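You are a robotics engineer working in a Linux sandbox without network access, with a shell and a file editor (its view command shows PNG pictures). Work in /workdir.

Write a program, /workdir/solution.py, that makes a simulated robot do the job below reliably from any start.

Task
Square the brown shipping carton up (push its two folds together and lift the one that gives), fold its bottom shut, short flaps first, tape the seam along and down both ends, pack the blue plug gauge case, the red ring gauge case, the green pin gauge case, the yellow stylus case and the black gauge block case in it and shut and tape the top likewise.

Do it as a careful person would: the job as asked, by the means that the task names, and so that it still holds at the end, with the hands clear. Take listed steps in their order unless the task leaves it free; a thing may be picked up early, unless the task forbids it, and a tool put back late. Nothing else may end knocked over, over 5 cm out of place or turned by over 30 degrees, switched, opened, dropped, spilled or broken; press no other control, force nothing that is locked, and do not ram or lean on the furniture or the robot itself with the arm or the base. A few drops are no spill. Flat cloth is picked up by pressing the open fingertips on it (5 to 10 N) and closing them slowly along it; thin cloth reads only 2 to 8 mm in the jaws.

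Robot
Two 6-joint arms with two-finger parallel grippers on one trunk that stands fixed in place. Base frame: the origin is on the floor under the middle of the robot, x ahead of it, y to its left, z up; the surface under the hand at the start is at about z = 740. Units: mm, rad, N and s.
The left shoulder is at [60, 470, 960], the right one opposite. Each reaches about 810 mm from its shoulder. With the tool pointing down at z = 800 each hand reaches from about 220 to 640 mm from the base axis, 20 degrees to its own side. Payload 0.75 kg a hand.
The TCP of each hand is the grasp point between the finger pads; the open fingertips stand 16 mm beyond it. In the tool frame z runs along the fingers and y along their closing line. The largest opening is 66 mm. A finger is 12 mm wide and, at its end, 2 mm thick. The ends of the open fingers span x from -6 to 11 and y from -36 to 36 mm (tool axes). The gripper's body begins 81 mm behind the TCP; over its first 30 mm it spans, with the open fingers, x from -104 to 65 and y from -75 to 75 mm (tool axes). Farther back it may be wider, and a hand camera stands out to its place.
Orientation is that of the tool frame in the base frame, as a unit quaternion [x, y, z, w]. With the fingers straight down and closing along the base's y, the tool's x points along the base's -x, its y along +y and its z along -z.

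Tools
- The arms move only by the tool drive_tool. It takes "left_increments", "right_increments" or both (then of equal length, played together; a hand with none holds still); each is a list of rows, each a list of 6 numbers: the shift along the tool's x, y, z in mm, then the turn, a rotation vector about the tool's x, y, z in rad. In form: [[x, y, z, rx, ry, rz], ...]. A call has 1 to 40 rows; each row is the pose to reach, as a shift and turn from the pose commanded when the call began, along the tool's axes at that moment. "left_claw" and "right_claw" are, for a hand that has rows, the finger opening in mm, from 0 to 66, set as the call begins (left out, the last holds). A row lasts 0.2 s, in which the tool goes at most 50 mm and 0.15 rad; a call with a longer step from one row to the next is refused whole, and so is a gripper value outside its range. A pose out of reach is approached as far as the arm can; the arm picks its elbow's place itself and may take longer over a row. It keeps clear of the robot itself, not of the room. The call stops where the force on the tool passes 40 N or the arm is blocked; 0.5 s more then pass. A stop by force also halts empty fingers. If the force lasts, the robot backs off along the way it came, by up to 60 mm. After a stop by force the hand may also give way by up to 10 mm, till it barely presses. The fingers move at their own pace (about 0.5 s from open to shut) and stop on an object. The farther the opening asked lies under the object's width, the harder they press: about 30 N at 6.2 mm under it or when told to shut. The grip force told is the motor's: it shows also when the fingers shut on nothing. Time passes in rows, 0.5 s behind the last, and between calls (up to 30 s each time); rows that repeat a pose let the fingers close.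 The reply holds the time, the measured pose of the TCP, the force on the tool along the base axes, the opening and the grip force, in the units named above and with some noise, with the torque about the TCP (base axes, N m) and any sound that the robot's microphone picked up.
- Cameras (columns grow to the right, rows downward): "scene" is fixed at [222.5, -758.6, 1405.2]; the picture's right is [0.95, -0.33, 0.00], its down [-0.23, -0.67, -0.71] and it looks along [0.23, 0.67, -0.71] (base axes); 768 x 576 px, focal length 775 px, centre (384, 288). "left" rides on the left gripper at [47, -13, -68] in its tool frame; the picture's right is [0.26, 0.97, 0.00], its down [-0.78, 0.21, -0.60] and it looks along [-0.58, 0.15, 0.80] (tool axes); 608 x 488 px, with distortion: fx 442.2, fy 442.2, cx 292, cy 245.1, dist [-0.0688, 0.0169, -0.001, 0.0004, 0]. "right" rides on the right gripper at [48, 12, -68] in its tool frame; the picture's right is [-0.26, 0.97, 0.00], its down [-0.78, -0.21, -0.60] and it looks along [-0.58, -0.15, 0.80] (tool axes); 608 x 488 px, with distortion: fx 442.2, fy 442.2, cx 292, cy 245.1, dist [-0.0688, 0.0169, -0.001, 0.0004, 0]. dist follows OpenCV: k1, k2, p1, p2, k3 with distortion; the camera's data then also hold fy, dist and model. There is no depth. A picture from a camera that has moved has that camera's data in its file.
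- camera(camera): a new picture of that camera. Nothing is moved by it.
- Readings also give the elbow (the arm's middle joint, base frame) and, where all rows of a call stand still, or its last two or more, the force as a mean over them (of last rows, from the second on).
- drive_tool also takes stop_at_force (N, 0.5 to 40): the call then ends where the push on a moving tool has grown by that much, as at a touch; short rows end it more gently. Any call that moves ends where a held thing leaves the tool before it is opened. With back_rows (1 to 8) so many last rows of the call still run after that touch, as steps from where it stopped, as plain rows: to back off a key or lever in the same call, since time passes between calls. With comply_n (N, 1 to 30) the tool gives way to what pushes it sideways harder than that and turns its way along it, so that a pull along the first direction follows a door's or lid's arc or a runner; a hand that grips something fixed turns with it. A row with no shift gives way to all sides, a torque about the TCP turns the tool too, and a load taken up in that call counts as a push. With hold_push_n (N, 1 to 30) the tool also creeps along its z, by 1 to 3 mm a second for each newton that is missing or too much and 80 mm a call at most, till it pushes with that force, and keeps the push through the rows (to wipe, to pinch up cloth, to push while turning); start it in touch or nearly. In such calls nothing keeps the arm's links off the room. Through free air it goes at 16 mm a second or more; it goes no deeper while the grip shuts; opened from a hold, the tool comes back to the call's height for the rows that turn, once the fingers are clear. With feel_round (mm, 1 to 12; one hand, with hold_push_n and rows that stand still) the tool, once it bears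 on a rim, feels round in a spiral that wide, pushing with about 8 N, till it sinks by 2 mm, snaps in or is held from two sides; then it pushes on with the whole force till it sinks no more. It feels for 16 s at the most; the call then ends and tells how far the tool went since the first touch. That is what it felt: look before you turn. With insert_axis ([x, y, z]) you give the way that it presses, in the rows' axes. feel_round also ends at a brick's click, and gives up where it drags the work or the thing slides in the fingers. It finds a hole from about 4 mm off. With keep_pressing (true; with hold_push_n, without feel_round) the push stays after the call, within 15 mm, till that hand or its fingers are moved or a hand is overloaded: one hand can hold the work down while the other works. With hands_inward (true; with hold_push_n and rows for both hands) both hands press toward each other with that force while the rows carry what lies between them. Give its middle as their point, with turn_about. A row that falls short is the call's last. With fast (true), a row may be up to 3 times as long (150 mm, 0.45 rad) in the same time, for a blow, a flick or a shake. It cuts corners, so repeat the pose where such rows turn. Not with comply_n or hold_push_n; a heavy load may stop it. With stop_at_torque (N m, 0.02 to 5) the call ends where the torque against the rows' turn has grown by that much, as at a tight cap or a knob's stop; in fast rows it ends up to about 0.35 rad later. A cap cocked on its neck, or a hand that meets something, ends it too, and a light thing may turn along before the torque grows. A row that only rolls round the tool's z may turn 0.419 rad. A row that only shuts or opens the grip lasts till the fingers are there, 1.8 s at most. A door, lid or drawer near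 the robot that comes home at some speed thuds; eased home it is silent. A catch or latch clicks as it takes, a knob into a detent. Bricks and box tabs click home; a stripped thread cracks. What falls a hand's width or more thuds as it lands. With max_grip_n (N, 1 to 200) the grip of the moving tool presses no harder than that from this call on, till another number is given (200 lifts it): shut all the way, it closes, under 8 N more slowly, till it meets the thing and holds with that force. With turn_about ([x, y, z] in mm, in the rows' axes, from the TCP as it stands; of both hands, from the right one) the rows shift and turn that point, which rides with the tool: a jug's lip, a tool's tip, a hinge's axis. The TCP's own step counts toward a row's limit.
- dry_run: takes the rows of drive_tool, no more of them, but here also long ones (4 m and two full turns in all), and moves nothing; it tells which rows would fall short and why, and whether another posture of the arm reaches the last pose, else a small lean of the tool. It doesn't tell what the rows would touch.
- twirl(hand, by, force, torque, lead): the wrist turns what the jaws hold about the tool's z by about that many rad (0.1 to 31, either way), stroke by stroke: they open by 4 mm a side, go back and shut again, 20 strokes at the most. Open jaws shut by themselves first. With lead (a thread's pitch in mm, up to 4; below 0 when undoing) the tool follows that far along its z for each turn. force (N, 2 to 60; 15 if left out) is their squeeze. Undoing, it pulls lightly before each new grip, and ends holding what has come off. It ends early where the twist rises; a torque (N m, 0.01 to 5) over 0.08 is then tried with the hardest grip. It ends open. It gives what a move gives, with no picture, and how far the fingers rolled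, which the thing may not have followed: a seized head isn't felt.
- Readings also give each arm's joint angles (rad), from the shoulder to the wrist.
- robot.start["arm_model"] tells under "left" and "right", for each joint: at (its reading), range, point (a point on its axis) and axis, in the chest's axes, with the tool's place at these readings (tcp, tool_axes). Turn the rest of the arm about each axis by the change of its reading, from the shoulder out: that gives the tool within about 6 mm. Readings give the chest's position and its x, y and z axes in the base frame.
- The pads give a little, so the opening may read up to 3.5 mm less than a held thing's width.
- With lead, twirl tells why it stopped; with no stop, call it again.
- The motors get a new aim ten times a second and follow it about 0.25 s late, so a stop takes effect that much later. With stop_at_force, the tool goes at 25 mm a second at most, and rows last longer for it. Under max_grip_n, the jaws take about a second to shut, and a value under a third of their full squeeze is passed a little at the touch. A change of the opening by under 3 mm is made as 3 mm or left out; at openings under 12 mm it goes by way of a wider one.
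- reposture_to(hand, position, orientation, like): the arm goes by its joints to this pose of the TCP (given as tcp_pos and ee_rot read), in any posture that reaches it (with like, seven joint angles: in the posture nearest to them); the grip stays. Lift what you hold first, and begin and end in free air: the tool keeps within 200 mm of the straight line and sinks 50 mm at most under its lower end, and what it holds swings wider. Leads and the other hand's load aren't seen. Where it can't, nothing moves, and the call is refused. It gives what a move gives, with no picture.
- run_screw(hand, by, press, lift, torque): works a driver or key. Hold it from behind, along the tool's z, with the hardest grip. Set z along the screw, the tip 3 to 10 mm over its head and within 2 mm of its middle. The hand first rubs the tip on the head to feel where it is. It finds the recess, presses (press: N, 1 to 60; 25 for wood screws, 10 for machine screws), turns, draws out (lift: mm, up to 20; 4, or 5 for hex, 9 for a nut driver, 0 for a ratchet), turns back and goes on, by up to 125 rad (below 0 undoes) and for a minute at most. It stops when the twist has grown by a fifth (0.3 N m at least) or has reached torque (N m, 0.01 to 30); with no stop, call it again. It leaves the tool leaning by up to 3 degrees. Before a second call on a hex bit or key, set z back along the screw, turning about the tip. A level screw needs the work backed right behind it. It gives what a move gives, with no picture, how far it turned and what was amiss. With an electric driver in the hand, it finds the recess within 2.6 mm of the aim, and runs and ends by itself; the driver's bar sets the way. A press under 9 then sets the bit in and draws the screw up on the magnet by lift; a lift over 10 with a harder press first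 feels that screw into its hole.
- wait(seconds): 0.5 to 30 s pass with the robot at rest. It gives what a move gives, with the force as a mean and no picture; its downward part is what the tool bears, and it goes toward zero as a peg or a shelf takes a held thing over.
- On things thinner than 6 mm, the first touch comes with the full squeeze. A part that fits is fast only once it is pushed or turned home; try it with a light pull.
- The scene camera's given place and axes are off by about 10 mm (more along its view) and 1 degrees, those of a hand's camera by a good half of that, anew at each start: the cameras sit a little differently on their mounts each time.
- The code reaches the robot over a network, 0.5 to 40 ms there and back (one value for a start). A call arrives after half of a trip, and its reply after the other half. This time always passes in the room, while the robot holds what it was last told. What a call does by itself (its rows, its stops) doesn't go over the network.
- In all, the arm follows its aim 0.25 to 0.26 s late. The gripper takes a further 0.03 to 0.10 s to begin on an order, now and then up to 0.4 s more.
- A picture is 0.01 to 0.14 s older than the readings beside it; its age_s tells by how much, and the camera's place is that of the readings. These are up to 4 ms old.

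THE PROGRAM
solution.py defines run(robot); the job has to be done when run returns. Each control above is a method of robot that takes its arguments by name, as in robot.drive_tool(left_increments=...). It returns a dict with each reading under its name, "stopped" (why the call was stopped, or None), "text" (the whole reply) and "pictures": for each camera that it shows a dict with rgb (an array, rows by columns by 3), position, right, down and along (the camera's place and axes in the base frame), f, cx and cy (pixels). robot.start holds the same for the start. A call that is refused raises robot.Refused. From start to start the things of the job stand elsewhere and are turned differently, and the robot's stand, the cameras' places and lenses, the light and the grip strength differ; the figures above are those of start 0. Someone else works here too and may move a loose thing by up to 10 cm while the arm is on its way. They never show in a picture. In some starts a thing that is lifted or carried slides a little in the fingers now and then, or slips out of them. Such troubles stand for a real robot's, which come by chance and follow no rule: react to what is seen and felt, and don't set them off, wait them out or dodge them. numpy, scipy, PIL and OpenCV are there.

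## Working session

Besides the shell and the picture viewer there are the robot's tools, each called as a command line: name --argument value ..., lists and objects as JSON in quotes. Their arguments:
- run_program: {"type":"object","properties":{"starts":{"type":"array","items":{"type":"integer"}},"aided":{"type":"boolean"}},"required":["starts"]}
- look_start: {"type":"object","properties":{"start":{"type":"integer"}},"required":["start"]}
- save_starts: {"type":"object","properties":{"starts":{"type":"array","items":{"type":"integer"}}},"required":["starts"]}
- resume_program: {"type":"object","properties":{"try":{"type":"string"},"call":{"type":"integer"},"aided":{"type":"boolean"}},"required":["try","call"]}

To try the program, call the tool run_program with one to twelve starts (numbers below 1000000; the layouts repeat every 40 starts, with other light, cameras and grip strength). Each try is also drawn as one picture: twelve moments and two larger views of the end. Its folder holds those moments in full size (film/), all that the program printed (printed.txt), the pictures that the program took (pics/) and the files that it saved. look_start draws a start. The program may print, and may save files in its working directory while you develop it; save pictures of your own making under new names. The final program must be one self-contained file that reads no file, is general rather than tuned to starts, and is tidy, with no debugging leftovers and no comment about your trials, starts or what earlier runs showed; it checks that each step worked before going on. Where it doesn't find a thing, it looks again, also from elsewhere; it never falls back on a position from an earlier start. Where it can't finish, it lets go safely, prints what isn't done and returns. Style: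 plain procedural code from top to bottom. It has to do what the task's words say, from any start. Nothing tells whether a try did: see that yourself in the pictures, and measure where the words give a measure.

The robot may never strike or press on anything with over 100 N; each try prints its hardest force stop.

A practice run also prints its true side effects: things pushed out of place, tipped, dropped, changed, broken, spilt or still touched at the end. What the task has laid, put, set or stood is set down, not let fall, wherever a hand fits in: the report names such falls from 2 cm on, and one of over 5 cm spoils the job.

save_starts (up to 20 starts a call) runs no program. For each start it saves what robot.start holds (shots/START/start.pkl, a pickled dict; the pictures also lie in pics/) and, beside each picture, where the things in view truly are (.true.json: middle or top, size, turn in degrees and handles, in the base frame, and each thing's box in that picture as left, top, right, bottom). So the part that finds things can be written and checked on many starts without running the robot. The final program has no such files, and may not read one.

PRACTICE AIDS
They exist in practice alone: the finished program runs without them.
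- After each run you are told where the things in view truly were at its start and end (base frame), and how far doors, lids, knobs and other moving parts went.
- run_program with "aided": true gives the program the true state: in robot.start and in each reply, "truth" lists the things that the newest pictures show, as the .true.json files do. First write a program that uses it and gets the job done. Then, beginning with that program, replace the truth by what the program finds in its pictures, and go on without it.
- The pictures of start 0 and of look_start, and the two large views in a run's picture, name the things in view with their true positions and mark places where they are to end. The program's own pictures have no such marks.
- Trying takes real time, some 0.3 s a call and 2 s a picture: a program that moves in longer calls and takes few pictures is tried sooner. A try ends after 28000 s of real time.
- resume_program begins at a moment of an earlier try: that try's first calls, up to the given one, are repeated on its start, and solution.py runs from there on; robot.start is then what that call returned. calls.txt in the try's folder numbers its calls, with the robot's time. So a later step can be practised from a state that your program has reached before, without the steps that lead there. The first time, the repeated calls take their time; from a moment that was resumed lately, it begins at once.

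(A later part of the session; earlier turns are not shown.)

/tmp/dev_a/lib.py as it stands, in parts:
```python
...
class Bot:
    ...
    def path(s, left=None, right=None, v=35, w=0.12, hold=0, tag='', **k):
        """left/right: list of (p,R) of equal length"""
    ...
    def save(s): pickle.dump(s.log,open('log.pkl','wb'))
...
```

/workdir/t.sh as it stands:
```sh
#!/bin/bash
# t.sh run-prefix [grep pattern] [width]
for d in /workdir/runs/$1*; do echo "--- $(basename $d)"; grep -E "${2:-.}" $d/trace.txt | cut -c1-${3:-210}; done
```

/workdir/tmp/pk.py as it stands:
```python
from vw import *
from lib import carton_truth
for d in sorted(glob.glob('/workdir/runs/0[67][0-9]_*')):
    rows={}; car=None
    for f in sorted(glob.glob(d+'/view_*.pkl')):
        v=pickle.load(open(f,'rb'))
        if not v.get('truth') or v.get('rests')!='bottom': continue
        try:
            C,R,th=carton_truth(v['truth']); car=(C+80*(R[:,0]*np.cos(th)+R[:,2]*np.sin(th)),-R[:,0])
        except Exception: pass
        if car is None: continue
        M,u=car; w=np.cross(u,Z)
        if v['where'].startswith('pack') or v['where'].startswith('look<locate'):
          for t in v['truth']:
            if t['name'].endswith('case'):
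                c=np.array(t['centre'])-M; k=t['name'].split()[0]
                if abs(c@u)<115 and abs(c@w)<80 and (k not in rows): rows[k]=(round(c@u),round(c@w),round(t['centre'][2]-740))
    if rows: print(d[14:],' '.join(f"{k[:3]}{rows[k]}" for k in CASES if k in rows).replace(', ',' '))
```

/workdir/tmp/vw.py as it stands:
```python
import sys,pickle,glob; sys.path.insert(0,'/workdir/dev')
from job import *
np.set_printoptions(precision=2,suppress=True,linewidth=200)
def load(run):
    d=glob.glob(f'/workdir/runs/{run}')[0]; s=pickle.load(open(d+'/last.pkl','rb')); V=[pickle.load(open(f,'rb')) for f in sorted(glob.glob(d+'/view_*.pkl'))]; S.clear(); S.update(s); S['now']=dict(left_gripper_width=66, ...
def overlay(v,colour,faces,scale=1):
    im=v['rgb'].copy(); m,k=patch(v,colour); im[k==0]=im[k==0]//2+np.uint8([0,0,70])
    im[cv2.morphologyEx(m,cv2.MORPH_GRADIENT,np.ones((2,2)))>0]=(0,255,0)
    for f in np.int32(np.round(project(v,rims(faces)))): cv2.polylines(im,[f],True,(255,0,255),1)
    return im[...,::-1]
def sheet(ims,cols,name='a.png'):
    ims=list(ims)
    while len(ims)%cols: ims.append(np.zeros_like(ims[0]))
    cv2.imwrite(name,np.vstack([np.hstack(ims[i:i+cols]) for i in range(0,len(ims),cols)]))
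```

run_program --starts '[1465,1000,2002,2043,2085,2128,2171,2214]' --aided true

```text
start 1465: the program ran to its end; ended at 1232 s after 460 calls; force stops 0; side effects: none; picture: runs/077_start1465/film.png
truly, at the start (base frame, mm): brown shipping carton middle [345.0, -146.0, 742.0], turned -97.0 degrees; blue plug gauge case middle [442.0, 156.0, 758.0], turned -90.0 degrees; brown shipping carton inside top [301.0, -140.0, 823.0], turned -97.0 degrees; red ring gauge case middle [462.0, 70.0, 759.0], turned -90.0 degrees; green pin gauge case middle [300.0, 70.0, 760.0], turned -90.0 degrees; yellow stylus case middle [315.0, 156.0, 757.0], turned -90.0 degrees; black gauge block case middle [380.0, 70.0, 758.0], turned -90.0 degrees; grey outgoing tray middle [380.0, 110.0, 748.0], turned -90.0 degrees; brown shipping carton left wall middle [350.0, -111.0, 748.0], turned to 2.0 degrees (shut 90.0, open 0.0); brown shipping carton left bottom flap middle [263.0, -100.0, 748.0], turned to 0.0 degrees (shut 90.0, open 0.0); brown shipping carton front bottom flap middle [255.0, -134.0, 742.0], turned to 0.0 degrees (shut 90.0, open 0.0); brown shipping carton back wall middle [325.0, -304.0, 751.0], turned to 178.0 degrees (shut 90.0, open 0.0); brown shipping carton left top flap middle [437.0, -122.0, 748.0], turned to 0.0 degrees (shut 90.0, open 0.0); brown shipping carton back bottom flap middle [235.0, -293.0, 751.0], turned to 0.0 degrees (shut 90.0, open 0.0); brown shipping carton front top flap middle [436.0, -157.0, 742.0], turned to 0.0 degrees (shut 90.0, open 0.0); brown shipping carton back top flap middle [416.0, -316.0, 751.0], turned to 0.0 degrees (shut 90.0, open 0.0)
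truly, at the end (base frame, mm): brown shipping carton middle [471.0, -163.0, 792.0], turned -93.0 degrees; red tape gun middle [377.0, -530.0, 769.0], turned -15.0 degrees; yellow polishing cloth middle [350.0, -783.0, 759.0], its own corners [[295.0, -785.0, 741.0], [350.0, -865.0, 741.0], [401.0, -862.0, 745.0], [339.0, -644.0, 741.0]], 27% lying open; grey outgoing tray middle [380.0, 110.0, 748.0], turned -90.0 degrees; brown shipping carton right wall middle [383.0, -277.0, 792.0], turned to 88.2 degrees (shut 90.0, open 0.0)
truly, parts that move: brown shipping carton left wall turns from 90 (shut) to 0 (open) degrees: 2 at the start, 2 to 135 on the way, 88.2 at the end; brown shipping carton left bottom flap turns from 90 (shut) to 0 (open) degrees: 0 at the start, 0 to 151.5 on the way, 89.7 at the end; brown shipping carton front bottom flap turns from 90 (shut) to 0 (open) degrees: 0 at the start, 0 to 90.4 on the way, 90 at the end; brown shipping carton back wall turns from 90 (shut) to 0 (open) degrees: 178 at the start, 45 to 178 on the way, 91.8 at the end; brown shipping carton left top flap turns from 90 (shut) to 0 (open) degrees: 0 at the start, 0 to 154.2 on the way, 94.1 at the end; brown shipping carton back bottom flap turns from 90 (shut) to 0 (open) degrees: 0 at the start, -13.3 to 90.5 on the way, 90 at the end; brown shipping carton front top flap turns from 90 (shut) to 0 (open) degrees: 0 at the start, -33 to 90.4 on the way, 90.2 at the end; brown shipping carton back top flap turns from 90 (shut) to 0 (open) degrees: 0 at the start, -28.4 to 90.5 on the way, 90.5 at the end

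start 1000: the program ran to its end; ended at 1258 s after 462 calls; force stops 0; side effects: none; picture: runs/077_start1000/film.png
truly, at the start (base frame, mm): brown shipping carton middle [390.0, -152.0, 742.0], turned -88.0 degrees; blue plug gauge case middle [428.0, 125.0, 758.0], turned -91.0 degrees; brown shipping carton inside top [345.0, -153.0, 823.0], turned -88.0 degrees; red ring gauge case middle [446.0, 38.0, 759.0], turned -91.0 degrees; green pin gauge case middle [284.0, 41.0, 760.0], turned -91.0 degrees; yellow stylus case middle [301.0, 127.0, 757.0], turned -91.0 degrees; black gauge block case middle [364.0, 40.0, 758.0], turned -91.0 degrees; grey outgoing tray middle [365.0, 80.0, 748.0], turned -91.0 degrees; brown shipping carton left wall middle [389.0, -117.0, 748.0], turned to 2.0 degrees (shut 90.0, open 0.0); brown shipping carton left bottom flap middle [302.0, -119.0, 748.0], turned to 0.0 degrees (shut 90.0, open 0.0); brown shipping carton front bottom flap middle [299.0, -154.0, 742.0], turned to 0.0 degrees (shut 90.0, open 0.0); brown shipping carton back wall middle [394.0, -312.0, 751.0], turned to 178.0 degrees (shut 90.0, open 0.0); brown shipping carton left top flap middle [477.0, -114.0, 748.0], turned to 0.0 degrees (shut 90.0, open 0.0); brown shipping carton front top flap middle [481.0, -149.0, 742.0], turned to 0.0 degrees (shut 90.0, open 0.0); brown shipping carton back bottom flap middle [303.0, -314.0, 751.0], turned to 0.0 degrees (shut 90.0, open 0.0); brown shipping carton back top flap middle [486.0, -309.0, 751.0], turned to 0.0 degrees (shut 90.0, open 0.0)
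truly, at the end (base frame, mm): brown shipping carton middle [474.0, -160.0, 792.0], turned -90.0 degrees; red tape gun middle [414.0, -515.0, 769.0], turned 13.0 degrees; yellow polishing cloth middle [400.0, -783.0, 759.0], its own corners [[345.0, -785.0, 741.0], [400.0, -865.0, 741.0], [451.0, -862.0, 745.0], [389.0, -644.0, 741.0]], 27% lying open; grey outgoing tray middle [365.0, 80.0, 748.0], turned -91.0 degrees; brown shipping carton right wall middle [391.0, -277.0, 792.0], turned to 89.4 degrees (shut 90.0, open 0.0)
truly, parts that move: brown shipping carton left wall turns from 90 (shut) to 0 (open) degrees: 2 at the start, 2 to 135 on the way, 89.4 at the end; brown shipping carton left bottom flap turns from 90 (shut) to 0 (open) degrees: 0 at the start, 0 to 148 on the way, 89.7 at the end; brown shipping carton front bottom flap turns from 90 (shut) to 0 (open) degrees: 0 at the start, 0 to 90.6 on the way, 90 at the end; brown shipping carton back wall turns from 90 (shut) to 0 (open) degrees: 178 at the start, 45 to 178 on the way, 90.6 at the end; brown shipping carton left top flap turns from 90 (shut) to 0 (open) degrees: 0 at the start, 0 to 138.9 on the way, 96.3 at the end; brown shipping carton front top flap turns from 90 (shut) to 0 (open) degrees: 0 at the start, -33.9 to 90.7 on the way, 90.4 at the end; brown shipping carton back bottom flap turns from 90 (shut) to 0 (open) degrees: 0 at the start, -13 to 90.6 on the way, 90 at the end; brown shipping carton back top flap turns from 90 (shut) to 0 (open) degrees: 0 at the start, -30.2 to 90.8 on the way, 90.8 at the end

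start 2002: the program ran to its end; ended at 1393 s after 500 calls; force stops 0; side effects: none; picture: runs/077_start2002/film.png
truly, at the start (base frame, mm): brown shipping carton middle [509.0, -1.0, 742.0], turned -106.0 degrees; blue plug gauge case middle [351.0, 207.0, 758.0], turned 91.0 degrees; brown shipping carton inside top [466.0, 11.0, 823.0], turned -106.0 degrees; red ring gauge case middle [329.0, 293.0, 759.0], turned 91.0 degrees; green pin gauge case middle [491.0, 295.0, 760.0], turned 91.0 degrees; yellow stylus case middle [478.0, 209.0, 757.0], turned 91.0 degrees; black gauge block case middle [411.0, 294.0, 758.0], turned 91.0 degrees; brown shipping carton back bottom flap middle [378.0, -130.0, 751.0], turned to 0.0 degrees (shut 90.0, open 0.0); brown shipping carton front bottom flap middle [421.0, 24.0, 742.0], turned to 0.0 degrees (shut 90.0, open 0.0); brown shipping carton back wall middle [466.0, -155.0, 751.0], turned to 178.0 degrees (shut 90.0, open 0.0); brown shipping carton left bottom flap middle [434.0, 57.0, 748.0], turned to 0.0 degrees (shut 90.0, open 0.0); brown shipping carton left wall middle [519.0, 33.0, 748.0], turned to 2.0 degrees (shut 90.0, open 0.0); grey outgoing tray middle [412.0, 254.0, 748.0], turned 91.0 degrees; brown shipping carton back top flap middle [554.0, -179.0, 751.0], turned to 0.0 degrees (shut 90.0, open 0.0); brown shipping carton right top flap middle [540.0, -212.0, 745.0], turned to -0.0 degrees (shut 90.0, open 0.0); brown shipping carton front top flap middle [597.0, -25.0, 742.0], turned to 0.0 degrees (shut 90.0, open 0.0)
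truly, at the end (base frame, mm): brown shipping carton middle [465.0, -159.0, 792.0], turned -90.0 degrees; yellow polishing cloth middle [450.0, -633.0, 759.0], its own corners [[395.0, -635.0, 741.0], [450.0, -715.0, 741.0], [501.0, -712.0, 745.0], [439.0, -494.0, 741.0]], 27% lying open; grey outgoing tray middle [412.0, 254.0, 748.0], turned 91.0 degrees; red tape gun middle [459.0, -381.0, 769.0], turned -11.0 degrees; brown shipping carton right wall middle [383.0, -277.0, 792.0], turned to 89.2 degrees (shut 90.0, open 0.0)
truly, parts that move: brown shipping carton back bottom flap turns from 90 (shut) to 0 (open) degrees: 0 at the start, -13.1 to 90.7 on the way, 90 at the end; brown shipping carton front bottom flap turns from 90 (shut) to 0 (open) degrees: 0 at the start, -0.1 to 90.6 on the way, 90 at the end; brown shipping carton back wall turns from 90 (shut) to 0 (open) degrees: 178 at the start, 45 to 178 on the way, 90.8 at the end; brown shipping carton left bottom flap turns from 90 (shut) to 0 (open) degrees: 0 at the start, 0 to 151.3 on the way, 89.7 at the end; brown shipping carton left wall turns from 90 (shut) to 0 (open) degrees: 2 at the start, 2 to 135 on the way, 89.2 at the end; brown shipping carton back top flap turns from 90 (shut) to 0 (open) degrees: 0 at the start, -30.4 to 90.6 on the way, 90.6 at the end; brown shipping carton right top flap turns from 90 (shut) to 0 (open) degrees: -0 at the start, -0.5 to 157.4 on the way, 96.1 at the end; brown shipping carton front top flap turns from 90 (shut) to 0 (open) degrees: 0 at the start, -31.6 to 90.5 on the way, 90.3 at the end

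start 2043: the program ran to its end; ended at 1447 s after 554 calls; force stops 1, the hardest at 40 N; side effects: none; picture: runs/077_start2043/film.png
truly, at the start (base frame, mm): brown shipping carton middle [438.0, -116.0, 742.0], turned -93.0 degrees; blue plug gauge case middle [357.0, 239.0, 758.0], turned -5.0 degrees; brown shipping carton inside top [393.0, -114.0, 823.0], turned -93.0 degrees; red ring gauge case middle [445.0, 251.0, 759.0], turned -5.0 degrees; green pin gauge case middle [431.0, 90.0, 760.0], turned -5.0 degrees; yellow stylus case middle [347.0, 112.0, 757.0], turned -5.0 degrees; black gauge block case middle [438.0, 170.0, 758.0], turned -5.0 degrees; brown shipping carton back bottom flap middle [339.0, -271.0, 751.0], turned to 0.0 degrees (shut 90.0, open 0.0); brown shipping carton back wall middle [430.0, -276.0, 751.0], turned to 178.0 degrees (shut 90.0, open 0.0); brown shipping carton front bottom flap middle [347.0, -111.0, 742.0], turned to 0.0 degrees (shut 90.0, open 0.0); brown shipping carton left bottom flap middle [352.0, -76.0, 748.0], turned to 0.0 degrees (shut 90.0, open 0.0); brown shipping carton left wall middle [440.0, -81.0, 748.0], turned to 2.0 degrees (shut 90.0, open 0.0); brown shipping carton back top flap middle [521.0, -280.0, 751.0], turned to 0.0 degrees (shut 90.0, open 0.0); brown shipping carton front top flap middle [529.0, -120.0, 742.0], turned to 0.0 degrees (shut 90.0, open 0.0); brown shipping carton left top flap middle [527.0, -85.0, 748.0], turned to 0.0 degrees (shut 90.0, open 0.0); grey outgoing tray middle [398.0, 173.0, 748.0], turned -5.0 degrees
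truly, at the end (base frame, mm): brown shipping carton middle [469.0, -161.0, 792.0], turned -90.0 degrees; yellow polishing cloth middle [400.0, -733.0, 759.0], its own corners [[345.0, -735.0, 741.0], [400.0, -815.0, 741.0], [451.0, -812.0, 745.0], [389.0, -594.0, 741.0]], 27% lying open; red tape gun middle [441.0, -475.0, 769.0], turned 11.0 degrees; grey outgoing tray middle [398.0, 173.0, 748.0], turned -5.0 degrees; brown shipping carton right wall middle [388.0, -281.0, 792.0], turned to 88.5 degrees (shut 90.0, open 0.0)
truly, parts that move: brown shipping carton back bottom flap turns from 90 (shut) to 0 (open) degrees: 0 at the start, -12.8 to 90.6 on the way, 90 at the end; brown shipping carton back wall turns from 90 (shut) to 0 (open) degrees: 178 at the start, 45 to 178 on the way, 91.5 at the end; brown shipping carton front bottom flap turns from 90 (shut) to 0 (open) degrees: 0 at the start, 0 to 90.5 on the way, 90 at the end; brown shipping carton left bottom flap turns from 90 (shut) to 0 (open) degrees: 0 at the start, 0 to 151.6 on the way, 89.7 at the end; brown shipping carton left wall turns from 90 (shut) to 0 (open) degrees: 2 at the start, 2 to 135 on the way, 88.5 at the end; brown shipping carton back top flap turns from 90 (shut) to 0 (open) degrees: 0 at the start, -29.4 to 90.5 on the way, 90.5 at the end; brown shipping carton front top flap turns from 90 (shut) to 0 (open) degrees: 0 at the start, -32.3 to 90.6 on the way, 90.3 at the end; brown shipping carton left top flap turns from 90 (shut) to 0 (open) degrees: 0 at the start, 0 to 153.2 on the way, 93.4 at the end
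Trouble while trying to square the carton up: stopped in row 4 (right hand): the force on the tool passed its limit at 40 N (the readings are from after the stop); the commanded pose is now the measured one
Trouble while trying to square the carton up: no free way for the left arm
Trouble while trying to pack the red case: stopped in row 4 (right hand): the held thing left the tool; the commanded pose is now the measured one

start 2085: the program ran to its end; ended at 1305 s after 486 calls; force stops 0; side effects: none; picture: runs/077_start2085/film.png
truly, at the start (base frame, mm): brown shipping carton middle [453.0, -106.0, 742.0], turned -106.0 degrees; blue plug gauge case middle [542.0, 206.0, 758.0], turned -90.0 degrees; brown shipping carton inside top [410.0, -94.0, 823.0], turned -106.0 degrees; red ring gauge case middle [562.0, 120.0, 759.0], turned -90.0 degrees; green pin gauge case middle [400.0, 120.0, 760.0], turned -90.0 degrees; yellow stylus case middle [415.0, 206.0, 757.0], turned -90.0 degrees; black gauge block case middle [480.0, 120.0, 758.0], turned -90.0 degrees; brown shipping carton front bottom flap middle [365.0, -82.0, 742.0], turned to 0.0 degrees (shut 90.0, open 0.0); brown shipping carton left bottom flap middle [378.0, -49.0, 748.0], turned to 0.0 degrees (shut 90.0, open 0.0); brown shipping carton back bottom flap middle [322.0, -236.0, 751.0], turned to 0.0 degrees (shut 90.0, open 0.0); brown shipping carton right bottom flap middle [317.0, -271.0, 745.0], turned to -0.0 degrees (shut 90.0, open 0.0); brown shipping carton left wall middle [463.0, -72.0, 748.0], turned to 2.0 degrees (shut 90.0, open 0.0); brown shipping carton back wall middle [410.0, -260.0, 751.0], turned to 178.0 degrees (shut 90.0, open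 0.0); grey outgoing tray middle [480.0, 160.0, 748.0], turned -90.0 degrees; brown shipping carton right wall middle [401.0, -294.0, 745.0], turned to 2.0 degrees (shut 90.0, open 0.0); brown shipping carton left top flap middle [547.0, -96.0, 748.0], turned to 0.0 degrees (shut 90.0, open 0.0)
truly, at the end (base frame, mm): brown shipping carton middle [466.0, -166.0, 792.0], turned -90.0 degrees; yellow polishing cloth middle [450.0, -733.0, 759.0], its own corners [[395.0, -735.0, 741.0], [450.0, -815.0, 741.0], [501.0, -812.0, 745.0], [439.0, -594.0, 741.0]], 27% lying open; red tape gun middle [535.0, -488.0, 769.0], turned 2.0 degrees; grey outgoing tray middle [480.0, 160.0, 748.0], turned -90.0 degrees; brown shipping carton right wall middle [383.0, -284.0, 792.0], turned to 88.8 degrees (shut 90.0, open 0.0)
truly, parts that move: brown shipping carton front bottom flap turns from 90 (shut) to 0 (open) degrees: 0 at the start, -0.8 to 90.5 on the way, 90 at the end; brown shipping carton left bottom flap turns from 90 (shut) to 0 (open) degrees: 0 at the start, 0 to 154 on the way, 89.7 at the end; brown shipping carton back bottom flap turns from 90 (shut) to 0 (open) degrees: 0 at the start, -13.2 to 90.6 on the way, 90 at the end; brown shipping carton right bottom flap turns from 90 (shut) to 0 (open) degrees: -0 at the start, -0 to 158.7 on the way, 89.7 at the end; brown shipping carton left wall turns from 90 (shut) to 0 (open) degrees: 2 at the start, 2 to 135 on the way, 88.8 at the end; brown shipping carton back wall turns from 90 (shut) to 0 (open) degrees: 178 at the start, 45 to 178 on the way, 91.2 at the end; brown shipping carton right wall turns from 90 (shut) to 0 (open) degrees: 2 at the start, 2 to 135 on the way, 88.8 at the end; brown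 shipping carton left top flap turns from 90 (shut) to 0 (open) degrees: 0 at the start, 0 to 156.9 on the way, 95.7 at the end

start 2128: the program ran to its end; ended at 1393 s after 525 calls; force stops 0; side effects: none; picture: runs/077_start2128/film.png
truly, at the start (base frame, mm): brown shipping carton middle [340.0, -30.0, 742.0], turned -83.0 degrees; blue plug gauge case middle [423.0, 284.0, 758.0], turned -109.0 degrees; brown shipping carton inside top [296.0, -36.0, 823.0], turned -83.0 degrees; red ring gauge case middle [414.0, 196.0, 759.0], turned -109.0 degrees; green pin gauge case middle [260.0, 248.0, 760.0], turned -109.0 degrees; yellow stylus case middle [302.0, 324.0, 757.0], turned -109.0 degrees; black gauge block case middle [336.0, 222.0, 758.0], turned -109.0 degrees; brown shipping carton left bottom flap middle [249.0, -6.0, 748.0], turned to 0.0 degrees (shut 90.0, open 0.0); brown shipping carton left wall middle [336.0, 4.0, 748.0], turned to 2.0 degrees (shut 90.0, open 0.0); brown shipping carton front bottom flap middle [250.0, -42.0, 742.0], turned to 0.0 degrees (shut 90.0, open 0.0); brown shipping carton left top flap middle [423.0, 15.0, 748.0], turned to 0.0 degrees (shut 90.0, open 0.0); brown shipping carton front top flap middle [431.0, -19.0, 742.0], turned to 0.0 degrees (shut 90.0, open 0.0); brown shipping carton back bottom flap middle [269.0, -200.0, 751.0], turned to 0.0 degrees (shut 90.0, open 0.0); brown shipping carton back wall middle [360.0, -189.0, 751.0], turned to 178.0 degrees (shut 90.0, open 0.0); grey outgoing tray middle [349.0, 260.0, 748.0], turned -109.0 degrees; brown shipping carton back top flap middle [450.0, -178.0, 751.0], turned to 0.0 degrees (shut 90.0, open 0.0)
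truly, at the end (base frame, mm): brown shipping carton middle [470.0, -164.0, 792.0], turned -91.0 degrees; yellow polishing cloth middle [350.0, -633.0, 759.0], its own corners [[295.0, -635.0, 741.0], [350.0, -715.0, 741.0], [401.0, -712.0, 745.0], [339.0, -494.0, 741.0]], 27% lying open; grey outgoing tray middle [349.0, 260.0, 748.0], turned -109.0 degrees; red tape gun middle [358.0, -377.0, 769.0], turned -13.0 degrees; brown shipping carton right wall middle [386.0, -280.0, 792.0], turned to 89.3 degrees (shut 90.0, open 0.0); brown shipping carton right top flap middle [387.0, -239.0, 838.0], turned to 91.4 degrees (shut 90.0, open 0.0)
truly, parts that move: brown shipping carton left bottom flap turns from 90 (shut) to 0 (open) degrees: 0 at the start, 0 to 156.6 on the way, 89.7 at the end; brown shipping carton left wall turns from 90 (shut) to 0 (open) degrees: 2 at the start, 2 to 135 on the way, 89.3 at the end; brown shipping carton front bottom flap turns from 90 (shut) to 0 (open) degrees: 0 at the start, -1.1 to 90.8 on the way, 90 at the end; brown shipping carton left top flap turns from 90 (shut) to 0 (open) degrees: 0 at the start, 0 to 157.5 on the way, 96 at the end; brown shipping carton front top flap turns from 90 (shut) to 0 (open) degrees: 0 at the start, -32.3 to 90.6 on the way, 90.3 at the end; brown shipping carton back bottom flap turns from 90 (shut) to 0 (open) degrees: 0 at the start, -12.8 to 90.7 on the way, 90 at the end; brown shipping carton back wall turns from 90 (shut) to 0 (open) degrees: 178 at the start, 45 to 178 on the way, 90.7 at the end; brown shipping carton back top flap turns from 90 (shut) to 0 (open) degrees: 0 at the start, -29.7 to 90.6 on the way, 90.4 at the end
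Trouble while trying to pack the red case: the red case has been moved

start 2171: the program ran to its end; ended at 1239 s after 447 calls; force stops 0; side effects: none; picture: runs/077_start2171/film.png
truly, at the start (base frame, mm): brown shipping carton middle [384.0, -158.0, 742.0], turned -88.0 degrees; blue plug gauge case middle [434.0, 170.0, 758.0], turned -82.0 degrees; brown shipping carton inside top [340.0, -159.0, 823.0], turned -88.0 degrees; red ring gauge case middle [466.0, 88.0, 759.0], turned -82.0 degrees; green pin gauge case middle [305.0, 65.0, 760.0], turned -82.0 degrees; yellow stylus case middle [308.0, 152.0, 757.0], turned -82.0 degrees; black gauge block case middle [384.0, 76.0, 758.0], turned -82.0 degrees; grey outgoing tray middle [379.0, 116.0, 748.0], turned -82.0 degrees; brown shipping carton left bottom flap middle [296.0, -126.0, 748.0], turned to 0.0 degrees (shut 90.0, open 0.0); brown shipping carton front bottom flap middle [293.0, -161.0, 742.0], turned to 0.0 degrees (shut 90.0, open 0.0); brown shipping carton left wall middle [383.0, -123.0, 748.0], turned to 2.0 degrees (shut 90.0, open 0.0); brown shipping carton left top flap middle [470.0, -120.0, 748.0], turned to 0.0 degrees (shut 90.0, open 0.0); brown shipping carton back bottom flap middle [299.0, -321.0, 751.0], turned to 0.0 degrees (shut 90.0, open 0.0); brown shipping carton front top flap middle [476.0, -155.0, 742.0], turned to 0.0 degrees (shut 90.0, open 0.0); brown shipping carton back wall middle [390.0, -318.0, 751.0], turned to 178.0 degrees (shut 90.0, open 0.0); brown shipping carton back top flap middle [481.0, -315.0, 751.0], turned to 0.0 degrees (shut 90.0, open 0.0)
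truly, at the end (base frame, mm): brown shipping carton middle [472.0, -168.0, 792.0], turned -91.0 degrees; red tape gun middle [388.0, -501.0, 769.0], turned -15.0 degrees; yellow polishing cloth middle [351.0, -783.0, 759.0], its own corners [[295.0, -785.0, 741.0], [350.0, -865.0, 741.0], [401.0, -862.0, 745.0], [340.0, -644.0, 741.0]], 27% lying open; grey outgoing tray middle [379.0, 116.0, 748.0], turned -82.0 degrees; brown shipping carton right wall middle [388.0, -286.0, 792.0], turned to 87.9 degrees (shut 90.0, open 0.0); brown shipping carton right top flap middle [388.0, -245.0, 835.0], turned to 96.4 degrees (shut 90.0, open 0.0)
truly, parts that move: brown shipping carton left bottom flap turns from 90 (shut) to 0 (open) degrees: 0 at the start, 0 to 150.9 on the way, 89.7 at the end; brown shipping carton front bottom flap turns from 90 (shut) to 0 (open) degrees: 0 at the start, 0 to 90.4 on the way, 90 at the end; brown shipping carton left wall turns from 90 (shut) to 0 (open) degrees: 2 at the start, 2 to 135 on the way, 87.9 at the end; brown shipping carton left top flap turns from 90 (shut) to 0 (open) degrees: 0 at the start, 0 to 152 on the way, 93.1 at the end; brown shipping carton back bottom flap turns from 90 (shut) to 0 (open) degrees: 0 at the start, -12.8 to 90.5 on the way, 90 at the end; brown shipping carton front top flap turns from 90 (shut) to 0 (open) degrees: 0 at the start, -34.6 to 90.4 on the way, 90.1 at the end; brown shipping carton back wall turns from 90 (shut) to 0 (open) degrees: 178 at the start, 45 to 178 on the way, 92.1 at the end; brown shipping carton back top flap turns from 90 (shut) to 0 (open) degrees: 0 at the start, -28 to 90.5 on the way, 90.5 at the end

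start 2214: the program ran to its end; ended at 1346 s after 491 calls; force stops 0; side effects: none; picture: runs/077_start2214/film.png
truly, at the start (base frame, mm): brown shipping carton middle [465.0, -141.0, 742.0], turned -87.0 degrees; blue plug gauge case middle [536.0, 164.0, 758.0], turned -88.0 degrees; brown shipping carton inside top [420.0, -144.0, 823.0], turned -87.0 degrees; red ring gauge case middle [559.0, 79.0, 759.0], turned -88.0 degrees; green pin gauge case middle [397.0, 73.0, 760.0], turned -88.0 degrees; yellow stylus case middle [409.0, 160.0, 757.0], turned -88.0 degrees; black gauge block case middle [477.0, 76.0, 758.0], turned -88.0 degrees; brown shipping carton back bottom flap middle [383.0, -306.0, 751.0], turned to 0.0 degrees (shut 90.0, open 0.0); brown shipping carton front bottom flap middle [374.0, -147.0, 742.0], turned to 0.0 degrees (shut 90.0, open 0.0); brown shipping carton left bottom flap middle [376.0, -111.0, 748.0], turned to 0.0 degrees (shut 90.0, open 0.0); brown shipping carton right bottom flap middle [389.0, -341.0, 745.0], turned to -0.0 degrees (shut 90.0, open 0.0); brown shipping carton back wall middle [474.0, -301.0, 751.0], turned to 178.0 degrees (shut 90.0, open 0.0); brown shipping carton left wall middle [463.0, -106.0, 748.0], turned to 2.0 degrees (shut 90.0, open 0.0); brown shipping carton right wall middle [476.0, -336.0, 745.0], turned to 2.0 degrees (shut 90.0, open 0.0); grey outgoing tray middle [476.0, 116.0, 748.0], turned -88.0 degrees; brown shipping carton back top flap middle [565.0, -296.0, 751.0], turned to 0.0 degrees (shut 90.0, open 0.0)
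truly, at the end (base frame, mm): brown shipping carton middle [474.0, -169.0, 792.0], turned -91.0 degrees; red tape gun middle [474.0, -499.0, 769.0], turned -4.0 degrees; yellow polishing cloth middle [450.0, -783.0, 759.0], its own corners [[395.0, -785.0, 741.0], [450.0, -865.0, 741.0], [501.0, -862.0, 745.0], [439.0, -644.0, 741.0]], 27% lying open; brown shipping carton right wall middle [389.0, -286.0, 792.0], turned to 88.7 degrees (shut 90.0, open 0.0); brown shipping carton right top flap middle [390.0, -246.0, 833.0], turned to 99.0 degrees (shut 90.0, open 0.0)
truly, parts that move: brown shipping carton back bottom flap turns from 90 (shut) to 0 (open) degrees: 0 at the start, -13.6 to 90.6 on the way, 90 at the end; brown shipping carton front bottom flap turns from 90 (shut) to 0 (open) degrees: 0 at the start, 0 to 90.6 on the way, 90 at the end; brown shipping carton left bottom flap turns from 90 (shut) to 0 (open) degrees: 0 at the start, 0 to 152.7 on the way, 89.7 at the end; brown shipping carton right bottom flap turns from 90 (shut) to 0 (open) degrees: -0 at the start, -0 to 159.5 on the way, 89.7 at the end; brown shipping carton back wall turns from 90 (shut) to 0 (open) degrees: 178 at the start, 45 to 178 on the way, 91.3 at the end; brown shipping carton left wall turns from 90 (shut) to 0 (open) degrees: 2 at the start, 2 to 135 on the way, 88.7 at the end; brown shipping carton right wall turns from 90 (shut) to 0 (open) degrees: 2 at the start, 2 to 135 on the way, 88.7 at the end; brown shipping carton back top flap turns from 90 (shut) to 0 (open) degrees: 0 at the start, -29.2 to 90.7 on the way, 90.7 at the end
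Trouble while trying to pack the blue case: the blue case has been moved
```

```bash
cd /workdir && sed -i "s#0\[67\]\[0-9\]_\*#07[7-9]_*#" tmp/pk.py && cd tmp && python3 pk.py; cd ..; ./t.sh 077 '!!|GAVE|FAILED|=== end|packed' 200
```

```text
077_start1000 blu(4 30 21) red(36 -45 22) gre(-27 -46 22) yel(1 7 20) bla(2 6 47)
077_start1465 blu(-4 28 21) red(28 -46 22) gre(-26 -44 22) yel(2 9 19) bla(2 7 46)
077_start2002 blu(1 31 22) red(24 -47 21) gre(-26 -43 22) yel(-1 9 19) bla(3 7 45)
077_start2043 blu(2 29 21) red(26 -47 21) gre(-29 -46 22) yel(-1 6 19) bla(1 4 46)
077_start2085 blu(-2 28 22) red(26 -47 21) gre(-29 -47 22) yel(-1 6 19) bla(0 7 46)
077_start2128 blu(-8 28 23) red(28 -46 22) gre(-27 -38 34) yel(-1 7 19) bla(6 10 45)
077_start2171 blu(-2 30 21) red(28 -47 22) gre(-24 -46 22) yel(2 7 19) bla(5 7 46)
077_start2214 blu(-1 27 22) red(29 -48 22) gre(-23 -48 22) yel(-2 4 19) bla(4 6 45)
--- 077_start1000
   . 268 packed blue 0.85833454
   . 291 packed red 0.669732
   . 303 packed green 0.7527602
   . 328 packed yellow 0.8490466
   . 340 packed black 0.93256795
=== end call 462 t=1258 real 2361
--- 077_start1465
   . 257 packed blue 0.825
   . 292 packed red 0.7650261
   . 305 packed green 0.696575
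   . 332 packed yellow 0.7716204
   . 345 packed black 0.8193277
=== end call 460 t=1232 real 2355
--- 077_start2002
   . 273 packed blue 0.8386439
   . 309 packed red 0.738505
   . 334 packed green 0.6718585
   . 360 packed yellow 0.78712964
   . 386 packed black 0.8272059
=== end call 500 t=1393 real 2621
--- 077_start2043
  !!  Trouble('stopped in row 4 (right hand): the force on the tool passed its limit at 40 N (the readings are from after the stop); the commanded pose is now the measured one') ['square:290', 'move:2
   . 306 packed blue 0.7877279
  !!  Trouble('stopped in row 4 (right hand): the held thing left the tool; the commanded pose is now the measured one') ['pack:779', 'put_case:703', 'travel:337', 'move:228', 'play:199']
   . 371 packed red 0.75159836
   . 395 packed green 0.7443109
   . 407 packed yellow 0.8306666
   . 432 packed black 0.8193277
=== end call 554 t=1447 real 2784
--- 077_start2085
   . 260 packed blue 0.7706977
   . 294 packed red 0.7340028
   . 319 packed green 0.75443673
   . 345 packed yellow 0.8947744
   . 372 packed black 0.9006286
=== end call 486 t=1305 real 2381
--- 077_start2128
   . 257 packed blue 0.73333335
  !!  Trouble('the red case has been moved') ['pack:778', 'take_case:690', 'check:29']
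   . 331 packed red 0.7835808
   . 359 packed green 0.7567952
   . 384 packed yellow 0.8053009
   . 410 packed black 0.7675453
=== end call 525 t=1393 real 2559
--- 077_start2171
   . 242 packed blue 0.83753884
   . 276 packed red 0.7340478
   . 288 packed green 0.72437125
   . 314 packed yellow 0.7557559
   . 326 packed black 0.8124179
=== end call 447 t=1239 real 2261
--- 077_start2214
  !!  Trouble('the blue case has been moved') ['pack:771', 'relay:716', 'take_case:690', 'check:29']
   . 279 packed blue 0.775
   . 312 packed red 0.8203125
   . 325 packed green 0.7851532
   . 349 packed yellow 0.8153125
   . 377 packed black 0.81092435
=== end call 491 t=1346 real 2559
```

```bash
cd /workdir && cat > tmp/pv.py <<'E'
import sys,glob,pickle,numpy as np
sys.path.insert(0,'/workdir/dev')
from PIL import Image
ims=[]
for r in sys.argv[1:]:
    row=[]
    for f in sorted(glob.glob(f'/workdir/runs/{r}/view_*.pkl')):
        v=pickle.load(open(f,'rb'))
        if v['where'].startswith('pack'): row.append(np.array(Image.fromarray(v['rgb']).resize((365,293))))
    ims.append(np.hstack(row[-4:]))
Image.fromarray(np.vstack(ims)).save('/workdir/tmp/pv.png')
E
python3 tmp/pv.py 077_start2128 077_start1465 077_start2214; grep -nE "put_case|pack|clear_middle" runs/077_start2128/trace.txt | cut -c1-170 | sed -n 1,70p
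```

```text
158:=== step 9 pack call 230 t=628 real 1083
164:#238 put_case<relay l[278 72 764] e[-1 1 0] F[0 -1 0] w35   | BBF=90 BTF=-13 FBF=91 FTF=-14 LBF=98 LW=89 M[385 -111 793] y5 t-0,-90 
165:#239 put_case<relay l[277 69 755] e[-2 -2 5] F[0 1 13] w35   | BBF=90 BTF=-13 FBF=91 LBF=98 LW=89 RBF=96 M[385 -111 793] y5 t-0,-90 
166:#240 put_case<relay l[276 71 749] e[-3 0 -1] F[1 -1 2] w66   | BBF=90 BTF=-13 FBF=91 LBF=98 LW=89 RBF=96 M[385 -111 793] y5 t-0,-90 
167:#241 put_case<relay l[277 69 810] e[-2 -2 -2] F[0 0 -4] w66   | BBF=90 BTF=-13 FBF=91 FTF=-14 LBF=98 LW=89 M[385 -111 793] y5 t-0,-90 
169:#245 take_case<pack r[275 71 746] e[-3 -1 -5] F[-2 -5 3] w66   | BBF=90 BTF=-13 FBF=91 FTF=-14 LBF=98 LW=89 M[385 -111 793] y5 t-0,-90 
170:#246 take_case<pack r[280 72 749] e[2 0 -3] F[3 7 -2] w66   | BBF=90 BTF=-13 FBF=91 FTF=-14 LBF=98 LW=89 M[385 -111 793] y5 t-0,-90 
171:#247 take_case<pack r[281 74 755] e[2 1 3] F[2 9 -3] w66   | BBF=90 BTF=-13 FBF=91 FTF=-14 LBF=98 LW=89 M[385 -111 793] y5 t-0,-90 
172:#248 take_case<pack r[277 71 748] e[-2 -2 -4] F[2 5 1] w66   | BBF=90 BTF=-13 FBF=91 FTF=-14 LBF=98 LW=89 M[385 -111 793] y5 t-0,-90 
173:#249 take_case<pack r[276 70 748] e[-2 -2 -4] F[4 8 8] w35   | BBF=90 BTF=-13 FBF=91 FTF=-14 LBF=98 LW=89 M[385 -111 793] y5 t-0,-90 
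174:#250 take_case<pack r[277 73 825] e[-2 0 3] F[0 -1 -4] w35   | BBF=90 BTF=-13 FBF=91 FTF=-14 LBF=98 LW=89 M[385 -111 793] y5 t-0,-90 
175:#252 put_case<pack r[414 -113 780] e[1 -2 -1] F[1 1 1] w35   | BBF=90 BTF=-13 FBF=91 FTF=-14 LBF=98 LW=89 M[385 -111 793] y5 t-0,-90 
176:#253 put_case<pack r[413 -113 760] e[0 -2 -1] F[-1 -2 7] w35   | BBF=90 BTF=-13 FBF=91 FTF=-14 LBF=96 LW=89 M[385 -111 792] y5 t0,-90 
177:#254 put_case<pack r[411 -114 755] e[-2 -3 -5] F[-1 -2 1] w54   | BBF=90 BTF=-13 FBF=91 FTF=-14 LBF=96 LW=89 M[385 -111 792] y5 t0,-90 
178:#255 put_case<pack r[413 -111 830] e[0 0 -1] F[0 -1 -4] w54   | BBF=90 BTF=-13 FBF=91 FTF=-14 LBF=96 LW=89 M[385 -111 792] y5 t0,-90 
179:#257 pack r[413 -112 960] e[0 -2 -1] F[0 0 -4] w54   | BTF=-13 FBF=91 FTF=-14 LBF=96 LW=89 M[385 -111 792] y5 t0,-90 
180:   . 257 packed blue 0.73333335
181:#259 approach<clear_middle r[385 -117 754] e[-1 -1 -2] F[1 0 4] w0   | BBF=90 BTF=-13 FBF=91 FTF=-14 LBF=96 LW=89 RBF=93 M[385 -111 793] y5 t0,-90 
182:#260 clear_middle<pack r[385 -118 752] e[-1 -2 -4] F[1 1 2] w58   | BBF=90 BTF=-13 FBF=91 FTF=-14 LBF=96 LW=89 RBF=93 M[386 -111 793] y5 t0,-90 
183:#261 clear_middle<pack r[385 -117 955] e[0 -1 -1] F[-1 0 -4] w48   | BBF=90 BTF=-13 FBF=91 FTF=-14 LW=89 M[385 -111 792] y5 t0,-90 
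185:=== step 10 pack call 265 t=706 real 1216
191:#273 put_case<relay l[279 73 763] e[0 2 0] F[1 0 0] w47   | BBF=90 BTF=-13 FBF=91 FTF=-14 LBF=96 LW=89 M[385 -111 793] y5 t0,-90 
192:#274 put_case<relay l[279 72 751] e[0 1 1] F[1 1 7] w47   | BBF=90 BTF=-13 FBF=91 LBF=96 LW=89 RBF=93 M[385 -111 793] y5 t-0,-90 
193:#275 put_case<relay l[278 74 747] e[-1 2 -2] F[-2 2 2] w66   | BBF=90 BTF=-13 FBF=91 LBF=96 LW=89 RBF=93 M[385 -111 793] y5 t-0,-90 
194:#276 put_case<relay l[279 72 810] e[0 1 -1] F[0 0 -4] w66   | BBF=90 BTF=-13 FBF=91 FTF=-14 LBF=96 LW=89 M[385 -111 793] y5 t0,-90 
196:  !!  Trouble('the red case has been moved') ['pack:778', 'take_case:690', 'check:29']
213:#312 put_case<relay l[279 78 763] e[-1 2 0] F[-1 1 2] w47   | BBF=90 BTF=-13 FBF=91 FTF=-14 LBF=96 LW=89 M[385 -111 793] y5 t0,-90 
214:#313 put_case<relay l[279 77 751] e[-1 1 2] F[-4 5 6] w47   | BBF=90 BTF=-13 FBF=91 FTF=-14 LBF=96 LW=89 M[385 -111 793] y5 t0,-90 
215:#314 put_case<relay l[279 77 748] e[0 1 -1] F[0 1 1] w66   | BBF=90 BTF=-13 FBF=91 FTF=-14 LBF=96 LW=89 M[385 -111 793] y5 t0,-90 
216:#315 put_case<relay l[279 76 809] e[0 0 -2] F[0 1 -4] w66   | BBF=90 BTF=-13 FBF=91 FTF=-14 LBF=96 LW=89 M[385 -111 793] y5 t0,-90 
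218:#319 take_case<pack r[277 71 745] e[-2 -4 -6] F[-4 -9 2] w66   | BBF=90 BTF=-13 FBF=91 FTF=-14 LBF=96 LW=89 M[385 -111 793] y5 t0,-90 
219:#320 take_case<pack r[277 77 754] e[-1 2 2] F[-1 -1 -3] w66   | BBF=90 BTF=-13 FBF=91 FTF=-14 LBF=96 LW=89 M[385 -111 793] y5 t0,-90 
220:#321 take_case<pack r[279 77 754] e[1 2 3] F[4 13 -2] w66   | BBF=90 BTF=-13 FBF=91 FTF=-14 LBF=96 LW=89 M[385 -111 793] y5 t0,-90 
221:#322 take_case<pack r[281 75 754] e[3 0 2] F[-2 -3 1] w66   | BBF=90 BTF=-13 FBF=91 FTF=-14 LBF=96 LW=89 M[385 -111 793] y5 t0,-90 
222:#323 take_case<pack r[280 75 754] e[2 0 2] F[-1 -3 4] w47   | BBF=90 BTF=-13 FBF=91 FTF=-14 LBF=96 LW=89 M[385 -111 793] y5 t0,-90 
223:#324 take_case<pack r[281 74 823] e[3 -1 2] F[0 0 -5] w47   | BBF=90 BTF=-13 FBF=91 FTF=-14 LBF=96 LW=89 M[385 -111 793] y5 t0,-90 
224:#326 put_case<pack r[340 -86 784] e[-1 -1 -1] F[1 2 1] w47   | BBF=90 BTF=-13 FBF=91 FTF=-14 LBF=96 LW=89 M[385 -111 793] y5 t0,-90 
225:#327 put_case<pack r[340 -87 769] e[-1 -2 3] F[-4 -5 13] w47   | BBF=90 BTF=-13 FBF=90 FTF=-14 LBF=90 LW=89 M[385 -111 793] y5 t0,-90 
226:#328 put_case<pack r[339 -88 761] e[-2 -3 -4] F[-2 -2 0] w66   | BBF=90 BTF=-13 FBF=90 FTF=-14 LBF=90 LW=89 M[385 -111 793] y5 t0,-90 
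227:#329 put_case<pack r[342 -85 834] e[1 0 -1] F[0 0 -3] w66   | BBF=90 BTF=-13 FBF=90 FTF=-14 LBF=90 LW=89 M[385 -111 793] y5 t0,-90 
228:#331 pack r[343 -86 964] e[2 -1 -2] F[0 0 -3] w66   | BBF=90 BTF=-13 FBF=90 FTF=-14 LBF=90 LW=89 RBF=90 M[385 -111 793] y5 t-0,-90 
229:   . 331 packed red 0.7835808
230:=== step 11 pack call 331 t=857 real 1473
236:#340 put_case<relay l[280 80 763] e[-1 2 0] F[0 -2 1] w47   | BBF=90 BTF=-13 FBF=90 FTF=-14 LBF=90 LW=89 RBF=90 M[385 -111 793] y5 t-0,-90 
237:#341 put_case<relay l[280 79 750] e[-1 1 1] F[0 2 7] w47   | BBF=90 BTF=-13 FBF=90 FTF=-14 LBF=90 LW=89 RBF=90 M[385 -111 793] y5 t-0,-90 
238:#342 put_case<relay l[280 80 746] e[-1 2 -3] F[-2 2 1] w66   | BBF=90 BTF=-13 FBF=90 FTF=-14 LBF=90 LW=89 RBF=90 M[385 -111 793] y5 t-0,-90 
239:#343 put_case<relay l[280 78 810] e[-1 0 -2] F[0 0 -4] w66   | BBF=90 BTF=-13 FBF=90 FTF=-14 LBF=90 LW=89 RBF=90 M[385 -111 793] y5 t-0,-90 
241:#347 take_case<pack r[278 75 748] e[-2 -3 -4] F[-2 -4 2] w66   | BBF=90 BTF=-13 FBF=90 FTF=-14 LBF=90 LW=89 M[385 -111 793] y5 t0,-90 
242:#348 take_case<pack r[280 80 753] e[0 2 2] F[0 -2 -2] w66   | BBF=90 BTF=-13 FBF=90 FTF=-14 LBF=90 LW=89 M[385 -111 793] y5 t0,-90 
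243:#349 take_case<pack r[283 80 757] e[3 2 5] F[2 6 -1] w66   | BBF=90 BTF=-13 FBF=90 FTF=-14 LBF=90 LW=89 M[385 -111 793] y5 t0,-90 
244:#350 take_case<pack r[279 75 750] e[-1 -2 -2] F[2 3 1] w66   | BBF=90 BTF=-13 FBF=90 FTF=-14 LBF=90 LW=89 M[385 -111 793] y5 t0,-90 
245:#351 take_case<pack r[278 75 748] e[-2 -3 -3] F[4 8 10] w47   | BBF=90 BTF=-13 FBF=90 FTF=-14 LBF=90 LW=89 M[385 -111 793] y5 t0,-90 
246:#352 take_case<pack r[279 77 820] e[-1 0 -1] F[1 1 -4] w47   | BBF=90 BTF=-13 FBF=90 FTF=-14 LBF=90 LW=89 M[385 -111 793] y5 t0,-90 
247:#354 put_case<pack r[349 -143 792] e[4 -1 6] F[2 -1 10] w47   | BBF=90 BTF=-13 FBF=90 FTF=-14 LBF=90 LW=89 M[385 -111 793] y5 t0,-90 
248:#355 put_case<pack r[350 -146 769] e[5 -3 4] F[3 -2 12] w47   | BBF=90 BTF=-13 FBF=90 FTF=-14 LBF=90 LW=89 M[385 -111 793] y5 t0,-90 
249:#356 put_case<pack r[345 -146 762] e[0 -4 -4] F[1 1 1] w66   | BBF=90 BTF=-13 FBF=90 FTF=-14 LBF=90 LW=89 M[385 -111 793] y5 t0,-90 
250:#357 put_case<pack r[346 -143 836] e[1 -1 1] F[0 -1 -3] w66   | BBF=90 BTF=-13 FBF=90 FTF=-14 LBF=90 LW=89 M[385 -111 793] y5 t0,-90 
251:#359 pack r[344 -143 966] e[0 -1 0] F[0 0 -4] w66   | BBF=90 BTF=-13 FBF=90 FTF=-14 LBF=90 LW=89 RBF=90 M[385 -111 793] y5 t-0,-90 
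252:   . 359 packed green 0.7567952
253:=== step 12 pack call 359 t=924 real 1591
259:#367 put_case<relay l[279 76 764] e[0 2 1] F[1 0 4] w35   | BBF=90 BTF=-13 FBF=90 FTF=-14 LBF=90 LW=89 RBF=90 M[385 -111 793] y5 t-0,-90 
260:#368 put_case<relay l[279 73 760] e[0 -1 10] F[-4 8 19] w35   | BBF=90 BTF=-13 FBF=90 FTF=-14 LBF=90 LW=89 RBF=90 M[385 -111 793] y5 t-0,-90 
261:#369 put_case<relay l[278 76 748] e[-1 1 -2] F[-1 1 1] w66   | BBF=90 BTF=-13 FBF=90 FTF=-14 LBF=90 LW=89 RBF=90 M[385 -111 793] y5 t-0,-90 
262:#370 put_case<relay l[278 75 811] e[-1 0 -1] F[0 -1 -4] w66   | BBF=90 BTF=-13 FBF=90 FTF=-14 LBF=90 LW=89 RBF=90 M[385 -111 793] y5 t-0,-90 
264:#374 take_case<pack r[280 77 749] e[-2 -1 -3] F[1 4 2] w66   | BBF=90 BTF=-13 FBF=90 FTF=-14 LBF=90 LW=89 M[385 -111 793] y5 t0,-90 
265:#375 take_case<pack r[282 76 750] e[1 -1 -1] F[-5 -11 1] w66   | BBF=90 BTF=-13 FBF=90 FTF=-14 LBF=90 LW=89 M[385 -111 793] y5 t0,-90 
266:#376 take_case<pack r[283 76 750] e[1 -1 -1] F[-2 -6 2] w35   | BBF=90 BTF=-13 FBF=90 FTF=-14 LBF=90 LW=89 M[385 -111 793] y5 t0,-90 
267:#377 take_case<pack r[284 78 825] e[2 0 4] F[-1 -1 -4] w35   | BBF=90 BTF=-13 FBF=90 FTF=-14 LBF=90 LW=89 M[385 -111 793] y5 t0,-90 
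268:#379 put_case<pack r[393 -111 777] e[1 -2 0] F[1 1 1] w35   | BBF=90 BTF=-13 FBF=90 FTF=-14 LBF=90 LW=89 M[385 -111 793] y5 t0,-90 
269:#380 put_case<pack r[392 -112 758] e[0 -3 1] F[-2 -3 10] w35   | BBF=90 BTF=-13 FBF=90 FTF=-14 LBF=90 LW=89 M[385 -111 793] y5 t0,-90 
```

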